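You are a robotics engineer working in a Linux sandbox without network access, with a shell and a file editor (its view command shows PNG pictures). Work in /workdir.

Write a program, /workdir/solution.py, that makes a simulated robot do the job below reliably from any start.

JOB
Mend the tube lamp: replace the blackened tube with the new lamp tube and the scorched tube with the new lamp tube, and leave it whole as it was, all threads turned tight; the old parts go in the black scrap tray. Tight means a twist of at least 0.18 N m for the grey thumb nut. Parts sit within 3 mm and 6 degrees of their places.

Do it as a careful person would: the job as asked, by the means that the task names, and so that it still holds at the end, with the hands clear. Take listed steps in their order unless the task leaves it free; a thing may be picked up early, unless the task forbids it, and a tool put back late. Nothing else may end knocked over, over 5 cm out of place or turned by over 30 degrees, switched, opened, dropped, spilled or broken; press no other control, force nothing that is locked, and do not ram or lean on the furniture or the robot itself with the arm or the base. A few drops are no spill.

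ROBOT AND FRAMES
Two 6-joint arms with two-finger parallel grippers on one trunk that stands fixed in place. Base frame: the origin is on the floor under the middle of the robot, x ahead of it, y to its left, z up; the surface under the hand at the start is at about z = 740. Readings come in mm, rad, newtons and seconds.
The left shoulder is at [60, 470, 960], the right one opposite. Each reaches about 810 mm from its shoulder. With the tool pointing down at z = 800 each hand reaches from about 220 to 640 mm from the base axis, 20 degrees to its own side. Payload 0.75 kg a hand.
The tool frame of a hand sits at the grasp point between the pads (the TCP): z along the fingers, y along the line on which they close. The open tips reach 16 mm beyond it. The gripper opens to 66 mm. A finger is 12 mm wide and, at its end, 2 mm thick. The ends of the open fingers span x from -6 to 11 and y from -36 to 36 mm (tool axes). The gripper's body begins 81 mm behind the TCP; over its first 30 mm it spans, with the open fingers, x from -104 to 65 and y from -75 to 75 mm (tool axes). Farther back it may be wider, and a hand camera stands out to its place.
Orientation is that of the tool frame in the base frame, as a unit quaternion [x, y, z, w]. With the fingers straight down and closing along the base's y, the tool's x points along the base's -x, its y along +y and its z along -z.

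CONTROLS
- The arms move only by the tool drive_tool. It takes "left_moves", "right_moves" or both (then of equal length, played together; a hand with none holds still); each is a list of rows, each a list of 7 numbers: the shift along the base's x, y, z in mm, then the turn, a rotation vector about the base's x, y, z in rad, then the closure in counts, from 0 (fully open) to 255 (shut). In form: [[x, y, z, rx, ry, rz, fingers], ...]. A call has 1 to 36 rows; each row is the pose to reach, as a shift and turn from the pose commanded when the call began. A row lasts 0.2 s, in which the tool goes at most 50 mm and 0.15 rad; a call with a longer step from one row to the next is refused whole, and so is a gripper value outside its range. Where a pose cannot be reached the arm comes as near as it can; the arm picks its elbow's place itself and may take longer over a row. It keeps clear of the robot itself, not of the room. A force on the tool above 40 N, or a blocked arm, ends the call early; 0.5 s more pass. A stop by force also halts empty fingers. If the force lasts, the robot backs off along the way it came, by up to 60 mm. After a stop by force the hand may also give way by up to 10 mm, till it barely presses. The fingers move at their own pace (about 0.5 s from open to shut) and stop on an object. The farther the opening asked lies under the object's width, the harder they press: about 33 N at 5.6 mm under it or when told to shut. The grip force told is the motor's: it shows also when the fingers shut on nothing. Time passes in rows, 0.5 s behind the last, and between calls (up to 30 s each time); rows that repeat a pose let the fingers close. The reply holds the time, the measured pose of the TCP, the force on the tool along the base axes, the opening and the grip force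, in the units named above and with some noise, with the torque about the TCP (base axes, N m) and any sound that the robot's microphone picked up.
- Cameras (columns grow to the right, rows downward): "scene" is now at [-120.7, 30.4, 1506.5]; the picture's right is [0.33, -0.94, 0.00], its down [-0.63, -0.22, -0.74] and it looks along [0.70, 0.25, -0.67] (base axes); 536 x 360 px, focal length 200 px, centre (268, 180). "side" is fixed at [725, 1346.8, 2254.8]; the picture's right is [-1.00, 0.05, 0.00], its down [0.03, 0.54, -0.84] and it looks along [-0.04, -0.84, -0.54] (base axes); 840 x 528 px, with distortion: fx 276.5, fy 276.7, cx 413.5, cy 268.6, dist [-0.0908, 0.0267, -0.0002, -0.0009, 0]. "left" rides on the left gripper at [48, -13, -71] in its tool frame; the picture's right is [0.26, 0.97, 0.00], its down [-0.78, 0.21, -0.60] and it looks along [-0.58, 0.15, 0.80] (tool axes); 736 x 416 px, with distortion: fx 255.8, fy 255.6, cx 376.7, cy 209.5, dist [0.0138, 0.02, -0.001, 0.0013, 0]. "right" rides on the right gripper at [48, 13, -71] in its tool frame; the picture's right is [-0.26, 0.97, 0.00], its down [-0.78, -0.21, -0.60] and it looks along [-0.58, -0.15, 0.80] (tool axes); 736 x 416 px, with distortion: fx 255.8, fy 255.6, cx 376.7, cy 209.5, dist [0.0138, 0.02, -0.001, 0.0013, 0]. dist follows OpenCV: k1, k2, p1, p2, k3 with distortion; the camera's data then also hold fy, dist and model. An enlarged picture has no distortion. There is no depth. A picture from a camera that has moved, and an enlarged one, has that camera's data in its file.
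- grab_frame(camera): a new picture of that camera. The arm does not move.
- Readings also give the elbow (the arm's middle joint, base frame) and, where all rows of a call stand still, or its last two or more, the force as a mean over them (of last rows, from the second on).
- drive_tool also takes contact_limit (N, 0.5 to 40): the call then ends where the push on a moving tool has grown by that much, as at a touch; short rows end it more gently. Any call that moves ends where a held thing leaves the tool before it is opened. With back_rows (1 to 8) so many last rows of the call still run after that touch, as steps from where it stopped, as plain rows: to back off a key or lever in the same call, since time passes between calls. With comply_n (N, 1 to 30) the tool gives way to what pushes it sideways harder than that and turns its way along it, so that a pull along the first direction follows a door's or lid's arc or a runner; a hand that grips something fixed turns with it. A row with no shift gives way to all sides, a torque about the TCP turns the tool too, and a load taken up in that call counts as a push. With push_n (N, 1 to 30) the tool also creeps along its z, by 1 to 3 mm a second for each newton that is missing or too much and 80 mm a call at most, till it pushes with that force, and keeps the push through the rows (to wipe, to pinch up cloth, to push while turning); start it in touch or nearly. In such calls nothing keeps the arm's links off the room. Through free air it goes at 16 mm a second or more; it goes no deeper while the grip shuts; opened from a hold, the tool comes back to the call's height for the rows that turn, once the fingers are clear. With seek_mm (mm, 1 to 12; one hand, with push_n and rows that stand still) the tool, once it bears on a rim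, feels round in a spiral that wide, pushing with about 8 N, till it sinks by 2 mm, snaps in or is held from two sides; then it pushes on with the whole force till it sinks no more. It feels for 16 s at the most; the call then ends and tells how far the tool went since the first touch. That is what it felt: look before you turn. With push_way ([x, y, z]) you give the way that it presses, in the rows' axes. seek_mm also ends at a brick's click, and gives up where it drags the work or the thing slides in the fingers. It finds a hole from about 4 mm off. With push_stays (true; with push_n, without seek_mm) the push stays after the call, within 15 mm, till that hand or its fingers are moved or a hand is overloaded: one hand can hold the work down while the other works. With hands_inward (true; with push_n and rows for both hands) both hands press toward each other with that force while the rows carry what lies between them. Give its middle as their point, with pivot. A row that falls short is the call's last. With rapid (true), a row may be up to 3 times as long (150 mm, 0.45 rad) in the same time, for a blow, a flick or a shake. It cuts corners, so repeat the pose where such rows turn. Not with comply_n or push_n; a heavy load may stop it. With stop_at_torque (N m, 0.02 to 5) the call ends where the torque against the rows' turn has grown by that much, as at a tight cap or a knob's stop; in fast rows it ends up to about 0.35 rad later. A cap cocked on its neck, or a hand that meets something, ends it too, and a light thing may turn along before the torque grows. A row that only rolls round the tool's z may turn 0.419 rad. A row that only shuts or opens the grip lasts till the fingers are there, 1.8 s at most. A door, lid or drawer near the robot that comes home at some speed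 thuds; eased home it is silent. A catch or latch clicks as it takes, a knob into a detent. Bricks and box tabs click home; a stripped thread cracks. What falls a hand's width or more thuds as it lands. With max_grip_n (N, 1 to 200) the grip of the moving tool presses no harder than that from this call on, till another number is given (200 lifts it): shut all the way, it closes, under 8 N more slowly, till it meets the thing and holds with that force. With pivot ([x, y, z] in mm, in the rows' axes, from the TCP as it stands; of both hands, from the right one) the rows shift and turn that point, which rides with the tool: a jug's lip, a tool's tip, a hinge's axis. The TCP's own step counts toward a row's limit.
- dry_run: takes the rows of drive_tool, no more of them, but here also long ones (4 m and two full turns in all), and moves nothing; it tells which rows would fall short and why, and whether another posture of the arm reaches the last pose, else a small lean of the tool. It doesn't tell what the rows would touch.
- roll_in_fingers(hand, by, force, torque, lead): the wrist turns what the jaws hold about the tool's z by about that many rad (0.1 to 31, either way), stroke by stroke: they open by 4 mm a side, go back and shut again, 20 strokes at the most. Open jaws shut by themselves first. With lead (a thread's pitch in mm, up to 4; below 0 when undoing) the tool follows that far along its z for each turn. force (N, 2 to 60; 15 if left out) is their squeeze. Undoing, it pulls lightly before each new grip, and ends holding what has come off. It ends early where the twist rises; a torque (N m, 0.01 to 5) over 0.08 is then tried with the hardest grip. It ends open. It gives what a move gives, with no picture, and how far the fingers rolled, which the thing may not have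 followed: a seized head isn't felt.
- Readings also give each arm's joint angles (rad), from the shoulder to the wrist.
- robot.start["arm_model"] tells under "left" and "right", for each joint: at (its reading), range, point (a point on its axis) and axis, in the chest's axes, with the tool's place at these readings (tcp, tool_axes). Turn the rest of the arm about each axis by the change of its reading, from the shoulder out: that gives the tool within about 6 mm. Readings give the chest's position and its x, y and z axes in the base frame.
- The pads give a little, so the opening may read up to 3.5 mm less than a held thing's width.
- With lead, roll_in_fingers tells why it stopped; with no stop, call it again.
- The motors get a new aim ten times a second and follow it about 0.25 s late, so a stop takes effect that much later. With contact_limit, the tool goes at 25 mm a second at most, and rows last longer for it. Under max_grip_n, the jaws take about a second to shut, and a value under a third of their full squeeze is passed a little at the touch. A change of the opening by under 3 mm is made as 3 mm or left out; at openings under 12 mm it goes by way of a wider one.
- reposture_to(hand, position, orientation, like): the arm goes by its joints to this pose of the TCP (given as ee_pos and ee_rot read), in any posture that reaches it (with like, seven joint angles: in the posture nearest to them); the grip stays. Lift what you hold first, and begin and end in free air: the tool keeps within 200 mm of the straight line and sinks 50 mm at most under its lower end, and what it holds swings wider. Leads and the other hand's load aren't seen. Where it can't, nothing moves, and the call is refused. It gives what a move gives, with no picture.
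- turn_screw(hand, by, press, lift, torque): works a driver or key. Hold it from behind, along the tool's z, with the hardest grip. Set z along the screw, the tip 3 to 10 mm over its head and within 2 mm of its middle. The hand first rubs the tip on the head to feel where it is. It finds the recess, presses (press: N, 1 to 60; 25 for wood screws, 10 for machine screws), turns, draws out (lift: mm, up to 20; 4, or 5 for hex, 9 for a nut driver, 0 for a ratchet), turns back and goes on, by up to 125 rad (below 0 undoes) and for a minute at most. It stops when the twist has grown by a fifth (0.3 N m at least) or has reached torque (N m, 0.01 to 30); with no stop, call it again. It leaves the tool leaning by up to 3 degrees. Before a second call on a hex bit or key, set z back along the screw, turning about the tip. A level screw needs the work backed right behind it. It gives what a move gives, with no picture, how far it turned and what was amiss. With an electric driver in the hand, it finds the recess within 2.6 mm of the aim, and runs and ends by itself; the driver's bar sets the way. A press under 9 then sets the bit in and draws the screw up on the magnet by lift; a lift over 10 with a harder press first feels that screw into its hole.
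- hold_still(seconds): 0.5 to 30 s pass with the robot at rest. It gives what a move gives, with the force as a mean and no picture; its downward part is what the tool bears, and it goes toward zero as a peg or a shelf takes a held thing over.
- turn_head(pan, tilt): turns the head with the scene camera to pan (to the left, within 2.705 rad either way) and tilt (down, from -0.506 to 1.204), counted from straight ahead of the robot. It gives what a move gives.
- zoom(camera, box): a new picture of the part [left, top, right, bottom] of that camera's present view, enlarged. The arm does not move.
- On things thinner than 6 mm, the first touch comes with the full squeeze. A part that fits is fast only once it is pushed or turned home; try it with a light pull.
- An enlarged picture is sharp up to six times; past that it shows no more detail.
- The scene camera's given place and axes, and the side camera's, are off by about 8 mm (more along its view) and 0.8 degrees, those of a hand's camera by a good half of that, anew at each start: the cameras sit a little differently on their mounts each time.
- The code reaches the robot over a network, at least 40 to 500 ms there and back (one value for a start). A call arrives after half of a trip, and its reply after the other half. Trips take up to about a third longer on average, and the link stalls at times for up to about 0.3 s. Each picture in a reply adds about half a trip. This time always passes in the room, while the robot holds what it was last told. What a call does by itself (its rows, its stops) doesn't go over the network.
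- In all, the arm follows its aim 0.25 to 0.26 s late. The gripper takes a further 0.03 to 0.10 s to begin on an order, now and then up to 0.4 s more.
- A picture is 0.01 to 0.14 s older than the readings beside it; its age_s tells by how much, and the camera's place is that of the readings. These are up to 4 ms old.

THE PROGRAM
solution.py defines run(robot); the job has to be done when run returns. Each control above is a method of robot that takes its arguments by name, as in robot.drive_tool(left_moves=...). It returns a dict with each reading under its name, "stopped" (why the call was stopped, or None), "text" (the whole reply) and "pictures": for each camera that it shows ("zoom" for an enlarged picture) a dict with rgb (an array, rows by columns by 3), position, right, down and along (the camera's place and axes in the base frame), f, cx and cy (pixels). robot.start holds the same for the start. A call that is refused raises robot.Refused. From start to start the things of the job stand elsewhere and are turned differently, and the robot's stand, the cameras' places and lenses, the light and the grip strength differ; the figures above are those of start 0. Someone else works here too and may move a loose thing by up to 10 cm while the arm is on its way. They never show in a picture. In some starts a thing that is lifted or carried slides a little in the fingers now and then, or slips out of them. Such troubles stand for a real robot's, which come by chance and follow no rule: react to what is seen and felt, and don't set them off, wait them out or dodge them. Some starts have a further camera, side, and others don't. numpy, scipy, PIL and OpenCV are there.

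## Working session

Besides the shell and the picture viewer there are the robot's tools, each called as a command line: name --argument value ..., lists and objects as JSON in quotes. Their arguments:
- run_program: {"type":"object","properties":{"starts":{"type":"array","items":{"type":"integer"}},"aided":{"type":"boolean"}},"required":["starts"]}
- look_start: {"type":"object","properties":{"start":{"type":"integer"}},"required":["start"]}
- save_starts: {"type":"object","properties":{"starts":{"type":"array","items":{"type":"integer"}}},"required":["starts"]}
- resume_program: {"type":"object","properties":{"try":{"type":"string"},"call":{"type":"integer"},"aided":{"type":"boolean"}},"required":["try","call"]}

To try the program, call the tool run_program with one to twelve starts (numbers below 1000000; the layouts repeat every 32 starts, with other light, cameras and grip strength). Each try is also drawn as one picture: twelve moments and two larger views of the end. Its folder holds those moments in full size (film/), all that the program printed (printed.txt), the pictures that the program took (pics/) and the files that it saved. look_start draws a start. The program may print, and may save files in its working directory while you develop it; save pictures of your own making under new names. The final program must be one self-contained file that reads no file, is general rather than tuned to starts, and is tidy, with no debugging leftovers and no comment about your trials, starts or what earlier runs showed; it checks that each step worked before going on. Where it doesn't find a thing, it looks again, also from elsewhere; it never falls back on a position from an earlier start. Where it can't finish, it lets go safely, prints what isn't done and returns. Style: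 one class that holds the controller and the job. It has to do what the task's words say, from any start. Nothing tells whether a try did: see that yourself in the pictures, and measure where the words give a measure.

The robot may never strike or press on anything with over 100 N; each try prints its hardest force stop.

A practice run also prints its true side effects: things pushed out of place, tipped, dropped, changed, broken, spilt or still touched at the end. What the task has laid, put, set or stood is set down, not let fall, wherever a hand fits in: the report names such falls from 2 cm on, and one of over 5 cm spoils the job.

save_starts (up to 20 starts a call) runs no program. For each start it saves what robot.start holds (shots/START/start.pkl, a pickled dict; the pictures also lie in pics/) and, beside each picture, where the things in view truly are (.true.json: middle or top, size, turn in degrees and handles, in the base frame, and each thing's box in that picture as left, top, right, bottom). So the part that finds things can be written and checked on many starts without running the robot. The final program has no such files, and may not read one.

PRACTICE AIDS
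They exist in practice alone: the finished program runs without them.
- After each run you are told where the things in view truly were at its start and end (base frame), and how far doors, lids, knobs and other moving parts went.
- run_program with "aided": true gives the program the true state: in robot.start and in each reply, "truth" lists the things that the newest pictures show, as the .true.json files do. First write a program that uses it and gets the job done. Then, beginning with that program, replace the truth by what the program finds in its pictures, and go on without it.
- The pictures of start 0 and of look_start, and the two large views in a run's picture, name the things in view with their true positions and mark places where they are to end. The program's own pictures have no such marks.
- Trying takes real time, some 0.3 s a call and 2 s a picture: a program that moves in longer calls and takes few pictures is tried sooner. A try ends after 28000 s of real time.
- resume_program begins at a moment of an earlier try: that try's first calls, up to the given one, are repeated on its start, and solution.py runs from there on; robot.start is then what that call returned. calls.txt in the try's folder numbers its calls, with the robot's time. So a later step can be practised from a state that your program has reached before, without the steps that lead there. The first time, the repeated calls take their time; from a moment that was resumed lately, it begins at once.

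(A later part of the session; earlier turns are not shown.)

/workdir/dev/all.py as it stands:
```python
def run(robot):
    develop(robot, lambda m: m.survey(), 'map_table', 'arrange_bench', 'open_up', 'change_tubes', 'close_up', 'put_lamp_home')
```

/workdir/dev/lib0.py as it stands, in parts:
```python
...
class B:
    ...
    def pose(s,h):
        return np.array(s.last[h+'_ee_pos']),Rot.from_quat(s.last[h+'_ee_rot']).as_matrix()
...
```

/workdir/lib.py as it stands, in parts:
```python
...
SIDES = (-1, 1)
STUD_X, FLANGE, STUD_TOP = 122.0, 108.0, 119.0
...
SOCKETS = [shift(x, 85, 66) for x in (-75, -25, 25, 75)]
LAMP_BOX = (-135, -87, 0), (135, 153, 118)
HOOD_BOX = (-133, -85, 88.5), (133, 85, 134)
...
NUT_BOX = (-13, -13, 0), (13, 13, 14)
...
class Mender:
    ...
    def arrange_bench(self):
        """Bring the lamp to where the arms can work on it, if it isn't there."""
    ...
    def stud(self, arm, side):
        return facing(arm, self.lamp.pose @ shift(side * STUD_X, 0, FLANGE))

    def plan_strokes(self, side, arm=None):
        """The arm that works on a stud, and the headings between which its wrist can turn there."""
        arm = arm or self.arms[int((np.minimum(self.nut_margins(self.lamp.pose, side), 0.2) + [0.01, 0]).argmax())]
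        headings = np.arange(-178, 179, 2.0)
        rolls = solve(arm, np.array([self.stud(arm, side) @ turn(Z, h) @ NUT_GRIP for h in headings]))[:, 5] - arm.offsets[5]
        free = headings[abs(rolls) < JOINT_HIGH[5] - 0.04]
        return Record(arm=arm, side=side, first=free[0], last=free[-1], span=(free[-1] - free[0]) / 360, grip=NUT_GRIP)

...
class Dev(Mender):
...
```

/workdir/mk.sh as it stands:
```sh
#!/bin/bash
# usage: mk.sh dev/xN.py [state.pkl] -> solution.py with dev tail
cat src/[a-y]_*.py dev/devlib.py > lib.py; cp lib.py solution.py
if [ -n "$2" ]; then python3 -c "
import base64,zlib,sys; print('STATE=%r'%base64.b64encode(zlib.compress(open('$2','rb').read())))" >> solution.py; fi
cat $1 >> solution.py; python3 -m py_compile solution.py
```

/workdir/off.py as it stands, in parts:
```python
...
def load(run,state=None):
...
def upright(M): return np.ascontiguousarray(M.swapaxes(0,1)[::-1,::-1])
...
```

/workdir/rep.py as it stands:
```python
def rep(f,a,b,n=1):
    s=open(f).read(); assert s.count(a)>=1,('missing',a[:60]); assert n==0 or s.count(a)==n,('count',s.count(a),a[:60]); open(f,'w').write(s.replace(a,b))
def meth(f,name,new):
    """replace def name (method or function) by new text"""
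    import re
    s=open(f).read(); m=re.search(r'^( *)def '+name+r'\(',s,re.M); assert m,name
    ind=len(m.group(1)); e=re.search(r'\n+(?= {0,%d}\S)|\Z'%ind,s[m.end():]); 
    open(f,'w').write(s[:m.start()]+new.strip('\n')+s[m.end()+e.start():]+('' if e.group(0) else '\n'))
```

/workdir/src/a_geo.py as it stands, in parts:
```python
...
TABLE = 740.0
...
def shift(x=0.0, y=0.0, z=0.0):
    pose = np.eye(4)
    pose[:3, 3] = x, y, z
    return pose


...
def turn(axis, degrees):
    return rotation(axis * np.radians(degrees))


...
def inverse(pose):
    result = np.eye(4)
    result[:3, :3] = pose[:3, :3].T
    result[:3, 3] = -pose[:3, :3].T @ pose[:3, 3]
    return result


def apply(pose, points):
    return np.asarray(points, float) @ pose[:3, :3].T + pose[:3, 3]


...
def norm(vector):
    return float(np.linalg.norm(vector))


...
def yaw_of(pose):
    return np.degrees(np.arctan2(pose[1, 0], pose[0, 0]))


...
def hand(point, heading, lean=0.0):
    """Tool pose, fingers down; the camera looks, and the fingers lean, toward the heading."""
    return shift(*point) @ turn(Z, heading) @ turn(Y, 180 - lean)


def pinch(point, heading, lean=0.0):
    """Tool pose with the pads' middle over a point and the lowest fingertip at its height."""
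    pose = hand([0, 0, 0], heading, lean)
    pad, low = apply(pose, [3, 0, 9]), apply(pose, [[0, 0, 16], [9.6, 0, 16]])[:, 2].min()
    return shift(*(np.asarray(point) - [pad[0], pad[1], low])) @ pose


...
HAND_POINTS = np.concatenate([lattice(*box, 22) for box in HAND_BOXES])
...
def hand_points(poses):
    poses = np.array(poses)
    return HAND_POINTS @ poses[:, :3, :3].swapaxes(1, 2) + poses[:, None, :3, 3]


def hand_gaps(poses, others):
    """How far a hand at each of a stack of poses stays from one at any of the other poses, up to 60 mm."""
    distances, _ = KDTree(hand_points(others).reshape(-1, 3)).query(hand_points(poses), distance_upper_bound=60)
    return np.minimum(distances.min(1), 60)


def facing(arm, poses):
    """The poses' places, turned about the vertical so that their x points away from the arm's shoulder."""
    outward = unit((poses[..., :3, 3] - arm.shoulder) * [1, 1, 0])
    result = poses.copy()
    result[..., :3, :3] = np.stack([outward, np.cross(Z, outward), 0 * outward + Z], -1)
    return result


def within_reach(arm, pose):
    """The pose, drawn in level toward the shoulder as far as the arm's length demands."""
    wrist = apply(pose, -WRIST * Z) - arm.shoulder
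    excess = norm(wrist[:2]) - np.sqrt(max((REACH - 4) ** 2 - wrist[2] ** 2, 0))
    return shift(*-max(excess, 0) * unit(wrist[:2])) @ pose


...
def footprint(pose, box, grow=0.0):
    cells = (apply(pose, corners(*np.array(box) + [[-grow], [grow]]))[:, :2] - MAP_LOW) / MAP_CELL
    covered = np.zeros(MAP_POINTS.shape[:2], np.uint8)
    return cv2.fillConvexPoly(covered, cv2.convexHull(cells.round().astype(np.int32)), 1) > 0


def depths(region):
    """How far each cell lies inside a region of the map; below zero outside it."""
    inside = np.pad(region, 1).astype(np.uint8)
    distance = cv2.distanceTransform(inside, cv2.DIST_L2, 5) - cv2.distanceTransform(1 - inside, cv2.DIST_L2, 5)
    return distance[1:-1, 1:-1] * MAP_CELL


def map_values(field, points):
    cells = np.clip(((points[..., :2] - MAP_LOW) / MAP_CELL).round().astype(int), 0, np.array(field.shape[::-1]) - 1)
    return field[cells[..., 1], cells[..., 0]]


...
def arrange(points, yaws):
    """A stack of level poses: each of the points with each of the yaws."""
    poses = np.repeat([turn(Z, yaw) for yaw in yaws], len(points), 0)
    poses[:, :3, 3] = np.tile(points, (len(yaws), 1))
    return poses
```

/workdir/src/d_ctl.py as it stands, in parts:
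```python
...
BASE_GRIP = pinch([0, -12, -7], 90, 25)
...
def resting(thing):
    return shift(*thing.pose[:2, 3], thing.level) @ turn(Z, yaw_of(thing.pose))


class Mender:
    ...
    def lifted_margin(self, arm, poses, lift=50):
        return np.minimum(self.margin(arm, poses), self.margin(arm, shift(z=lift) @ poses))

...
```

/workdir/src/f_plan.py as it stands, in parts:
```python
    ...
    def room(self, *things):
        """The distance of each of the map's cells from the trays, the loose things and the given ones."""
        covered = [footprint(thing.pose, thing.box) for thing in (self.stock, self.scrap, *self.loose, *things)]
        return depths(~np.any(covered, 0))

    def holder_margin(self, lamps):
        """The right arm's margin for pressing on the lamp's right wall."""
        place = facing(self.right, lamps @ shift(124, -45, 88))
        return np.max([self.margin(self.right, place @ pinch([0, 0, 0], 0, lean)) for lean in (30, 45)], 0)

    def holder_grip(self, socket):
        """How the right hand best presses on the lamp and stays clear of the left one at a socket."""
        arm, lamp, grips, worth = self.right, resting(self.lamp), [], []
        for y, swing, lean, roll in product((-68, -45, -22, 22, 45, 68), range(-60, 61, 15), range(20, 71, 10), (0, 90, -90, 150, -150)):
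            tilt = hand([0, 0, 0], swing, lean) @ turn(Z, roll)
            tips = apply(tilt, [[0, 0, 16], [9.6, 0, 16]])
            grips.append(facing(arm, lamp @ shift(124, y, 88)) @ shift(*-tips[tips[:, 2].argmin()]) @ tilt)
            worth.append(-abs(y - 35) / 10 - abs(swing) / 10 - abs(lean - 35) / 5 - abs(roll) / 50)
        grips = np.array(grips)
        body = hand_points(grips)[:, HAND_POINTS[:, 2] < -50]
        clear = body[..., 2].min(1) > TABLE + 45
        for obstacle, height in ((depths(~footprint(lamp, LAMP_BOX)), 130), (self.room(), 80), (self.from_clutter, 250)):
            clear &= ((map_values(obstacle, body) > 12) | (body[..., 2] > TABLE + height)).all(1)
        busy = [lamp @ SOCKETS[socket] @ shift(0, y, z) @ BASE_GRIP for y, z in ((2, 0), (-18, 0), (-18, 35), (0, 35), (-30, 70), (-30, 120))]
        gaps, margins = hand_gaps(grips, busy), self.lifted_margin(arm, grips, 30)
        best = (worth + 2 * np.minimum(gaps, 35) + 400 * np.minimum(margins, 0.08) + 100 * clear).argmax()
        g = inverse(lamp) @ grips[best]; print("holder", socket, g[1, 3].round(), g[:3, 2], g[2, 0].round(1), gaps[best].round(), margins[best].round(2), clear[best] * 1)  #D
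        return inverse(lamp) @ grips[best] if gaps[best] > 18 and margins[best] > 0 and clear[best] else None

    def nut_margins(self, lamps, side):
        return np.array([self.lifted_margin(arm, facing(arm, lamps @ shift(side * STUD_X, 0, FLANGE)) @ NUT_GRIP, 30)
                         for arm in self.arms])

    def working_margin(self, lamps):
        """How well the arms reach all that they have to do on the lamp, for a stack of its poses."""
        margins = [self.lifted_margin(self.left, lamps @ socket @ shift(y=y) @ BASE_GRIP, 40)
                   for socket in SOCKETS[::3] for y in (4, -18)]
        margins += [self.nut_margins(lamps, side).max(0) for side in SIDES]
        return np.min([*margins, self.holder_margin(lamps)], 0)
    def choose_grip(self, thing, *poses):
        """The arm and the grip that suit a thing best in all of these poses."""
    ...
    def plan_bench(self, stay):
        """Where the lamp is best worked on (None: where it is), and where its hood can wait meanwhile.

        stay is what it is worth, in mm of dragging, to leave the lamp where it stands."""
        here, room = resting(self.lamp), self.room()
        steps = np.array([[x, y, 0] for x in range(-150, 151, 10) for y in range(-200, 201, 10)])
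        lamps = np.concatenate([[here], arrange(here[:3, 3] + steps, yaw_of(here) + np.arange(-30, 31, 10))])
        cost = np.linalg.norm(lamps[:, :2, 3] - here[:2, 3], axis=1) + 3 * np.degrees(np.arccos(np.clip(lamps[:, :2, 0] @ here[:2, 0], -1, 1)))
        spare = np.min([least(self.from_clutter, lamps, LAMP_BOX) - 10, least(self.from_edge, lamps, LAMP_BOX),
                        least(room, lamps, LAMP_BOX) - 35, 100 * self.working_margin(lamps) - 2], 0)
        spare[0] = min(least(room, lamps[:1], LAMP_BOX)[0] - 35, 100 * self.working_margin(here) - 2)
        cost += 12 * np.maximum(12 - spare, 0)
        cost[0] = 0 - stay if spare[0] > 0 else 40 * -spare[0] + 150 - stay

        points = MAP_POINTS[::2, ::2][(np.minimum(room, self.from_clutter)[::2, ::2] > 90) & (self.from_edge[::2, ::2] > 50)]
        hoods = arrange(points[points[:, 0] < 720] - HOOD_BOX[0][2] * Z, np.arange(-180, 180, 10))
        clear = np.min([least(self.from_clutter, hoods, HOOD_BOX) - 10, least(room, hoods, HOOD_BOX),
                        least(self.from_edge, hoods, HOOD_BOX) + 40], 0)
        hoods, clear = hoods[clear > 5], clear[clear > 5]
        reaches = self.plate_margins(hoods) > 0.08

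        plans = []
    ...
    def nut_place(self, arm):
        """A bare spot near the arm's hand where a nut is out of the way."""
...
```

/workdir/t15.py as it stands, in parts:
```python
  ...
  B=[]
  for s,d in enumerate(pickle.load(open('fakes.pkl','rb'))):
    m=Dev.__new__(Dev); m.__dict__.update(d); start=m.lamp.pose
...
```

View /workdir/v/a.png

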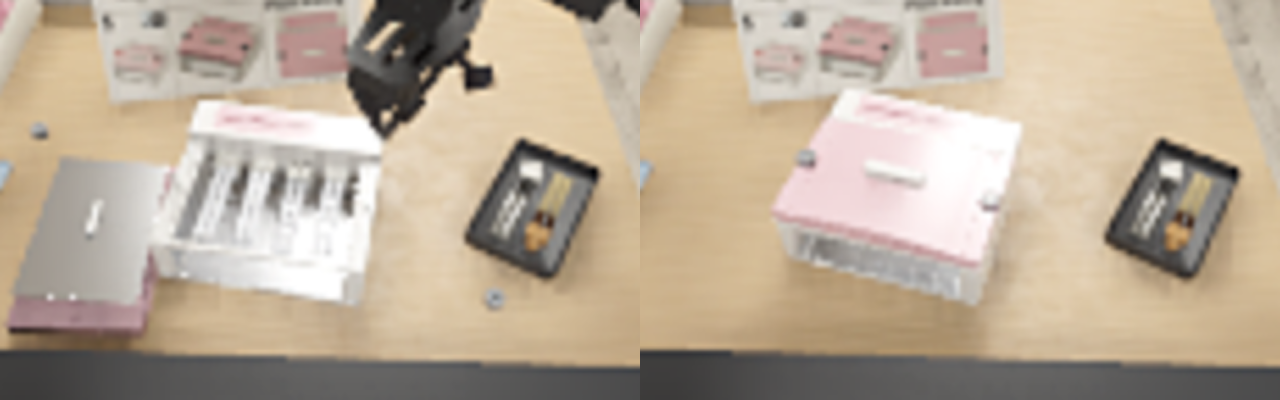

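```bash
cd /workdir && grep -E "held new|grasped new" runs/029_start6/out.txt runs/028_start7/out.txt | cut -d: -f2 | cut -c1-120; echo; grep -E "held new" runs/033_start6/out.txt | cut -c1-120; grep -E "held nut|fix lamp" runs/033_start6/out.txt | awk -F'[][]' '$2>655 && $2<675 || $2>874 && $2<936' | cut -c1-120
```

```text
[267] l grasped new tube t=605 p=[  0.8 -13.4  11.4] F=[ 5.2  1.7 -0.7] Tz=-0.12 w=30.7 f=33.4
  [269] l held new tube share 0.86 sup 44 sc 27 moved [ 0.7  0.6 -0.1] [-1.   0.2 -0.2]
  [285] l held new tube share 0.89 sup 46 sc 30 moved [ 0.1 -0.2  0. ] [ 2.4 -0.2  0.1]
  [289] l held new tube share 0.86 sup 44 sc 32 moved [-0.   0.2 -0.1] [-0.1 -0.1 -0. ]
  [295] l held new tube share 0.90 sup 46 sc 30 moved [-0.   0.2 -0. ] [ 0.1 -0.3  0.1]
  [300] l held new tube share 0.73 sup 38 sc 21 moved [ 0.  -0.5  0.3] [ 0.2 -0.1 -0.1]
[370] l grasped new tube t=819 p=[ -0.1 -12.7  11.1] F=[ 2.8  0.3 -0.3] Tz=0.13 w=30.7 f=32.9
  [372] l held new tube share 0.90 sup 46 sc 27 moved [-0.2  0.2  0.1] [-0.6  0.2  0.5]
  [387] l held new tube share 0.82 sup 42 sc 26 moved [-0.  -0.2  0.1] [-0.1 -0.2 -0.1]
  [390] l held new tube share 0.88 sup 46 sc 33 moved [ 0.   0.2 -0.1] [-0.  -0.1 -0. ]
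  [397] l held new tube share 0.88 sup 45 sc 28 moved [ 0.1 -0.5  0.6] [ 1.2 -0.2 -0.2]
  [402] l held new tube share 0.80 sup 41 sc 24 moved [-0.   0.2 -0.2] [-0.4 -0.1  0.1]
[272] l grasped new tube t=712 p=[ -0.5 -13.3  11.7] F=[ 0.  -0.3  2.6] Tz=0.03 w=30.7 f=33.6
  [274] l held new tube share 0.93 sup 52 sc 33 moved [-0.5  0.1  0.9] [-0.6 -0.1  1.1]
  [286] l held new tube share 0.93 sup 52 sc 35 moved [-0.1 -0.3  0.1] [ 0. -0. -0.]
  [291] l held new tube share 0.95 sup 53 sc 36 moved [ 0.   0.3 -0.1] [ 0.1 -0.1 -0.1]
  [298] l held new tube share 0.92 sup 52 sc 32 moved [-0.  -0.5  0.5] [ 0.9 -0.3 -0. ]
  [303] l held new tube share 0.86 sup 49 sc 30 moved [-0.   0.2 -0.3] [-0.6 -0.1  0. ]

  [434] l held new tube share 0.76 sup 40 sc 20 moved [ 0.6  2.1 -0.1] [-0.8 -0.5  1.4]
  [438] l held new tube share 0.85 sup 44 sc 30 moved [ 0.   0.4 -0.5] [-1.2 -0.  -0.1]
  [442] l held new tube share 0.79 sup 41 sc 28 moved [ 0.   0.3 -0.1] [-0.1  0.1 -0. ]
  [449] l held new tube share 0.79 sup 41 sc 23 moved [-0.3 -0.7  0.8] [-2.9  0.5 -0.1]
  [463] l held new tube share 0.68 sup 36 sc 20 moved [ 0.1  0.2 -0.7] [ 0.2  0.  -0. ]
  [467] l held new tube share 0.73 sup 38 sc 23 moved [ 0.1 -0.4  0.1] [-1.   0.3  0. ]
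  [473] l held new tube share 0.71 sup 37 sc 22 moved [-0.   0.6 -0.4] [-1.2  0.2  0.1]
  [480] l held new tube share 0.77 sup 40 sc 22 moved [-0.   0.1 -0.1] [-0.3  0.3  0.1]
  [500] l held new tube share 0.67 sup 37 sc 21 moved [-0.2 -0.8 -0.8] [-7.4  0.9  0. ]
  [533] l held new tube share 0.74 sup 36 sc 20 moved [-0.8 -2.9 -0.3] [-0.1 -0.3 -1.1]
  [537] l held new tube share 0.94 sup 46 sc 32 moved [ 0.   0.3 -0.5] [-0.8 -0.2 -0.1]
  [543] l held new tube share 0.96 sup 47 sc 32 moved [ 0. -0.  0.] [ 0.1 -0.   0. ]
  [550] l held new tube share 0.92 sup 45 sc 28 moved [ 0.  -0.4  0.5] [ 1.4 -0.1 -0.1]
  [567] l held new tube share 0.80 sup 40 sc 22 moved [ 0.1  0.2 -1.5] [ 3.2 -0.1  1.2]
  [661] l held nut share 0.94 sup 29 sc 19 moved [-0.6  0.4  0.8] [ 0.1 -0.1  0. ]
  [663] l fix lamp share 0.85 sup 69 sc 41 moved [ 0.7 -1.1  0.3] [-0.2  0.1  0.2]
  [665] l held nut share 1.00 sup 31 sc 22 moved [-0.1 -0.1  0.4] [-0.   0.1 -0. ]
  [666] l fix lamp share 0.59 sup 49 sc 18 moved [-0.6 -0.5  2.2] [0.7 0.1 0.3]
  [876] r held nut share 0.97 sup 31 sc 21 moved [ 0.5 -0.  -1.1] [ 0.2  5.8 -0. ]
  [878] r fix lamp share 0.96 sup 162 sc 113 moved [0.1 0.1 0.4] [ 0.1 -0.2  0. ]
  [880] r held nut share 1.00 sup 32 sc 22 moved [ 1.4 -0.1 -0.3] [ 0.3  5.8 -0. ]
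  [881] r fix lamp share 0.97 sup 150 sc 104 moved [-0.4  0.1 -0. ] [-0.1  0.1  0.1]
  [892] r held nut share 1.00 sup 32 sc 23 moved [ 0.4 -0.1 -0.4] [ 0.2 -0.2 -0. ]
  [893] r fix lamp share 0.97 sup 154 sc 108 moved [ 0.   0.1 -0.4] [-0.  0. -0.]
  [904] r held nut share 1.00 sup 32 sc 23 moved [ 0.2 -0.1 -0.2] [ 0.2 -0.3  0. ]
  [905] r fix lamp share 0.96 sup 157 sc 108 moved [ 0.  -0.3  0.1] [-0. -0.  0.]
  [916] r held nut share 0.91 sup 29 sc 18 moved [-0.3  0.2 -2.1] [ 0.1 -0.   0. ]
  [917] r fix lamp share 0.97 sup 161 sc 113 moved [ 2.8 -0.9  0.4] [0.  0.  0.2]
  [928] r held nut share 0.97 sup 33 sc 21 moved [ 2.  -0.5 -2.9] [ 0.2 -5.4  0.1]
  [929] r fix lamp share 0.97 sup 156 sc 110 moved [ 0.1 -0.4 -0.2] [-0.  -0.1  0.1]
```

```bash
cd /workdir && cp -r src src_ctx5 && python3 - <<'E'
from rep import *
meth('src/f_plan.py','holder_margin','''
    def holder_margin(self, lamps):
        """The right arm's margin for pressing on the middle of the lamp's rear housing."""
        place = facing(self.right, lamps @ shift(0, 125, FLANGE))
        return np.max([self.lifted_margin(self.right, place @ pinch([0, 0, 0], 0, lean), 30) for lean in (40, 55)], 0)
''')
meth('src/f_plan.py','holder_grip','''
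    def holder_grip(self, socket):
        """How the right hand best presses on the lamp, in line with a socket and clear of the left hand there."""
        arm, lamp, grips, worth = self.right, resting(self.lamp), [], []
        places = [shift(x, y, FLANGE) for x in range(-75, 116, 38) for y in (118, 133)] + [shift(124, y, 88) for y in (-45, 45)]
        tilts = list(product(range(-60, 61, 20), range(20, 71, 10), (0, 90, -90, 150, -150)))
        for swing, lean, roll in tilts:
            tilt = hand([0, 0, 0], swing, lean) @ turn(Z, roll)
            tips = apply(tilt, [[0, 0, 16], [9.6, 0, 16]])
            grips += list(facing(arm, lamp @ places) @ shift(*-tips[tips[:, 2].argmin()]) @ tilt)
            worth += [-abs(place[0, 3] - SOCKETS[socket][0, 3]) / 6 - place[1, 3] / 10 * (place[1, 3] > 0)
                      - abs(swing) / 10 - abs(lean - 35) / 5 - abs(roll) / 50 for place in places]
        grips = np.array(grips)
        body = hand_points(grips)[:, HAND_POINTS[:, 2] < -50]
        clear = body[..., 2].min(1) > TABLE + 45
        for obstacle, height in ((depths(~footprint(lamp, LAMP_BOX)), 124), (self.room(), 80), (self.from_clutter, 250)):
            clear &= ((map_values(obstacle, body) > 12) | (body[..., 2] > TABLE + height)).all(1)
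        margins = self.lifted_margin(arm, grips, 30)
        usable = np.flatnonzero(clear & (margins > 0))
        busy = [lamp @ SOCKETS[socket] @ shift(0, y, z) @ BASE_GRIP for y, z in ((2, 0), (-18, 0), (-18, 35), (0, 35), (-30, 70), (-30, 120))]
        if len(usable):
            gaps = hand_gaps(grips[usable], busy)
            best = (np.array(worth)[usable] + 2 * np.minimum(gaps, 32) + 400 * np.minimum(margins[usable], 0.08)).argmax()
            g = inverse(lamp) @ grips[usable[best]]; print("holder", socket, apply(g, [5, 0, 16])[:2].round(), tilts[usable[best] // len(places)], gaps[best].round(), margins[usable[best]].round(2))  #D
            if gaps[best] > 18:
                return inverse(lamp) @ grips[usable[best]]
        return None
''')
rep('src/f_plan.py','''        steps = np.array([[x, y, 0] for x in range(-150, 151, 10) for y in range(-200, 201, 10)])
        lamps = np.concatenate([[here], arrange(here[:3, 3] + steps, yaw_of(here) + np.arange(-30, 31, 10))])
        cost = np.linalg.norm(lamps[:, :2, 3] - here[:2, 3], axis=1) + 3 * np.degrees(np.arccos(np.clip(lamps[:, :2, 0] @ here[:2, 0], -1, 1)))
''','''        steps = np.array([[x, y, 0] for x in range(-150, 151, 10) for y in range(-300, 201, 10)])
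        lamps = np.concatenate([[here], arrange(here[:3, 3] + steps, yaw_of(here) + np.arange(-70, 21, 10))])
        cost = np.linalg.norm(lamps[:, :2, 3] - here[:2, 3], axis=1) + 3 * np.degrees(np.arccos(np.clip(lamps[:, :2, 0] @ here[:2, 0], -1, 1)))
        cost += 1.2 * np.maximum(waist_lever(self.left, lamps) - 250, 0)
''')
rep('src/f_plan.py','''        cost[0] = 0 - stay if spare[0] > 0 else 40 * -spare[0] + 150 - stay
''','''        cost[0] += -stay if spare[0] > 0 else 28 * -spare[0] + 6 - stay
''')
rep('src/f_plan.py','''        cost += 12 * np.maximum(12 - spare, 0)
''','''        cost += 12 * np.maximum(np.r_[0 if spare[0] > 0 else 12, [12] * (len(lamps) - 1)] - spare, 0)
''')
rep('src/a_geo.py','''def within_reach(''','''def waist_lever(arm, poses):
    """The lever that a push along a pose's y has about the arm's first joint, which is the softest."""
    return abs(np.cross(poses[..., :3, 3] - arm.shoulder, poses[..., :3, 1])[..., 2])


def within_reach(''')
E
./mk.sh dev/all.py
cat > t20.py <<'E'
from off import *
import time, io
ims=[]
for s,d in enumerate(pickle.load(open('fakes.pkl','rb'))):
    if len(sys.argv)>1 and str(s) not in sys.argv[1:]: continue
    m=Dev.__new__(Dev); m.__dict__.update(d); t0=time.time(); start=m.lamp.pose; n=[0]
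    def drag(goal): m.lamp.pose=shift(3,-3)@goal@turn(Z,2); n[0]+=1
    m.drag_lamp=drag
    buf=io.StringIO()
    with contextlib.redirect_stdout(buf): m.arrange_bench()
    t1=time.time(); last=buf.getvalue().strip().split('\n')[-1].split()[-2:]
    m.hood.pose=m.hood_place; m.loose=[m.hood]; buf=io.StringIO()
    with contextlib.redirect_stdout(buf):
        for k in (0,2,3): m.holder_grip(k)
    print(s,n[0],'%.0f,%.0f,%.0f'%(*start[:2,3],yaw_of(start)),'> %.0f,%.0f,%.0f'%(*m.lamp.pose[:2,3],yaw_of(m.lamp.pose)),'lev %.0f gap %.0f sp %.0f'%(waist_lever(m.left,m.lamp.pose),*map(float,last)),buf.getvalue().replace('\n','').replace('holder','|').replace(' ','').replace('.]',']'),'%.0f/%.0fs'%(t1-t0,time.time()-t1))
    im=np.zeros(m.from_edge.shape+(3,),np.uint8); im[m.from_edge>0]=(150,200,220); im[(m.from_clutter<0)|(m.room()<0)]=(0,0,160); im[footprint(start,LAMP_BOX)]=(220,200,255)
    im[footprint(m.lamp.pose,LAMP_BOX)]=(200,100,255); a,g=m.choose_grip(m.hood,m.lamp.pose,m.hood_place); im[footprint(m.hood_place,HOOD_BOX)]=(0,160,0) if a is m.left else (160,0,0)
    for side in SIDES:
        a=m.plan_strokes(side).arm; m.tool=lambda arm:m.stud(arm,side); p=m.nut_place(a); m.loose.append(Record(pose=p,box=NUT_BOX)); im[footprint(p,NUT_BOX)]=(0,160,0) if a is m.left else (160,0,0)
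    im=upright(im).copy(); cv2.putText(im,str(s),(5,20),0,.6,(255,255,255),2); ims.append(im)
ims+=[0*ims[0]]*(-len(ims)%4); cv2.imwrite('v/a.png',np.vstack([np.hstack(ims[i:i+4]) for i in range(0,len(ims),4)]))
E
timeout 570 ./py t20.py
```

```text
0 0 417,84,-110 > 417,84,-110 lev 244 gap 29 sp 23 |0[35.118](20,40,0)37.00.33|2[126.-49](40,60,-90)32.00.22|3[76.132](60,70,0)33.00.14 2/1s
1 1 383,66,-88 > 396,93,-106 lev 270 gap 29 sp 23 |0[35.118](20,40,0)36.00.37|2[120.-45](-20,40,150)30.00.09|3[76.132](60,70,0)32.00.13 7/1s
2 0 349,171,-94 > 349,171,-94 lev 279 gap 21 sp 4 |0[120.-44](0,30,0)60.00.22|2[124.-40](20,50,-90)32.00.08|3[113.133](40,70,0)21.00.24 2/1s
3 1 373,-78,-96 > 396,39,-114 lev 258 gap 29 sp 13 |0[35.118](20,40,0)39.00.21|2[122.44](40,60,0)35.00.24|3[76.132](60,70,0)35.00.31 5/1s
4 1 386,36,-89 > 409,103,-107 lev 251 gap 30 sp 13 |0[35.118](20,40,0)36.00.31|2[121.-43](20,50,-150)39.00.08|3[113.132](60,60,0)38.00.25 4/1s
5 1 416,99,-72 > 419,56,-110 lev 269 gap 25 sp 11 |0[35.118](20,40,0)36.00.32|2[126.-49](40,60,-90)33.00.15|3[113.132](60,60,0)37.00.36 9/1s
6 1 384,55,-92 > 397,62,-110 lev 270 gap 29 sp 21 |0[35.118](20,40,0)37.00.29|2[126.-49](40,60,-90)32.00.15|3[76.132](60,70,0)33.00.25 5/1s
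7 1 431,-78,-89 > 414,39,-117 lev 227 gap 29 sp 9 |0[35.118](20,40,0)40.00.25|2[122.44](40,60,0)34.00.25|3[76.132](60,70,0)35.00.3 5/1s
8 1 354,-14,-88 > 377,63,-116 lev 223 gap 29 sp 20 |0[-1.114](40,40,150)32.00.35|2[79.128](40,50,90)35.00.51|3[76.132](60,70,0)37.00.33 6/1s
9 1 491,285,-104 > 424,122,-102 lev 267 gap 29 sp 4 |0[36.119](20,40,0)33.00.08|2[122.-43](-20,50,0)37.00.15|3[117.114](60,70,-90)31.00.1 6/1s
10 1 408,87,-94 > 421,84,-112 lev 223 gap 26 sp 23 |0[35.118](20,40,0)39.00.36|2[120.-46](-20,40,150)31.00.08|3[114.137](40,60,90)34.00.45 8/1s
11 0 443,143,-142 > 443,143,-142 lev 103 gap 21 sp 24 |0[-1.114](20,40,150)34.00.26|2[38.131](60,60,0)35.00.09|3[76.132](40,70,0)40.00.23 2/1s
12 1 421,66,-102 > 424,63,-110 lev 260 gap 32 sp 14 |0[35.118](20,40,0)36.00.29|2[126.-49](40,60,-90)33.00.15|3[113.132](60,60,0)38.00.34 4/1s
13 1 385,26,-79 > 388,63,-117 lev 217 gap 23 sp 15 |0[-1.114](40,40,150)32.00.33|2[122.44](40,60,0)32.00.26|3[76.132](60,70,0)37.00.31 19/1s
14 1 460,146,-86 > 403,103,-104 lev 271 gap 29 sp 12 |0[36.118](20,40,0)35.00.31|2[126.-49](40,60,-90)34.00.17|3[113.132](60,60,0)36.00.24 5/1s
15 0 404,119,-107 > 404,119,-107 lev 237 gap 20 sp 4 |0[35.118](20,40,0)37.00.27|2[121.-43](20,50,-150)38.00.13|3[113.132](60,60,0)39.00.22 2/1s
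16 1 403,131,-125 > 396,148,-123 lev 89 gap 28 sp 3 |0[35.118](0,40,0)36.00.25|2[121.44](-20,50,150)33.00.11|3[76.132](60,70,0)40.00.14 4/1s
17 1 458,146,-77 > 411,93,-105 lev 276 gap 31 sp 16 |0[36.118](20,40,0)34.00.33|2[120.-45](-20,40,150)30.00.09|3[113.132](60,60,0)36.00.26 10/1s
18 3 402,223,-106 > 381,44,-110 lev 291 gap 29 sp 14 |0[35.118](20,40,0)37.00.21|2[75.117](60,60,0)34.00.39|3[113.132](60,60,0)39.00.46 35/1s
19 0 433,104,-118 > 433,104,-118 lev 145 gap 32 sp 1 |0[36.134](0,40,0)36.00.24|2[121.-44](20,50,-150)33.00.09|3[113.122](40,60,90)33.00.44 2/1s
20 1 404,365,-83 > 357,162,-91 lev 302 gap 30 sp 6 |0[120.-43](0,30,0)60.00.23|2[124.-50](20,50,90)34.00.11|3[113.133](40,70,0)19.00.25 5/1s
21 1 376,123,-97 > 369,100,-105 lev 276 gap 28 sp 23 |0[35.118](20,40,0)37.00.34|2[126.-49](40,60,-90)32.00.25|3[76.132](60,70,0)33.00.17 7/1s
22 1 433,188,-65 > 376,115,-103 lev 274 gap 29 sp 17 |0[35.118](20,40,0)36.00.32|2[124.40](20,50,90)31.00.1|3[113.132](60,60,0)38.00.25 7/1s
23 1 452,207,-137 > 445,74,-135 lev 10 gap 25 sp 19 |0[35.118](0,40,0)40.00.11|2[38.132](60,70,0)45.00.2|3[76.132](40,70,0)36.00.13 15/1s
24 1 392,79,-80 > 395,76,-108 lev 268 gap 20 sp 25 |0[35.118](20,40,0)37.00.35|2[75.117](60,60,0)33.00.27|3[113.132](60,60,0)39.00.35 9/1s
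25 1 388,167,-77 > 411,154,-105 lev 217 gap 29 sp 7 |0[120.-44](0,30,0)60.00.27|2[121.-43](20,50,-150)39.00.1|3[114.138](40,60,90)30.00.29 4/1s
26 1 434,64,-67 > 437,71,-105 lev 285 gap 35 sp 9 |0[36.119](20,40,0)33.00.32|2[122.-43](-20,50,0)37.00.08|3[113.132](60,60,0)34.00.24 6/1s
27 1 445,117,-48 > 428,84,-106 lev 270 gap 21 sp 13 |0[36.119](20,40,0)34.00.31|2[120.-45](-20,40,150)30.00.08|3[113.132](60,60,0)36.00.24 6/1s
28 1 435,83,-35 > 368,120,-103 lev 272 gap 29 sp 15 |0[35.118](20,40,0)36.00.34|2[124.40](20,50,90)31.00.13|3[76.132](60,70,0)32.00.1 6/1s
29 1 445,138,-56 > 408,95,-104 lev 278 gap 11 sp 12 |0[36.118](20,40,0)34.00.28|2[120.-45](-20,40,150)30.00.07|3[113.132](60,60,0)36.00.21 13/1s
30 1 456,45,-42 > 439,92,-110 lev 225 gap 29 sp 8 |0[35.118](20,40,0)37.00.29|2[122.-43](-20,50,0)37.00.09|3[113.132](60,60,0)39.00.24 5/1s
31 1 400,26,-98 > 403,33,-116 lev 245 gap 29 sp 9 |0[35.118](20,40,0)40.00.25|2[75.117](60,60,0)37.00.41|3[76.132](60,70,0)35.00.33 4/1s
```

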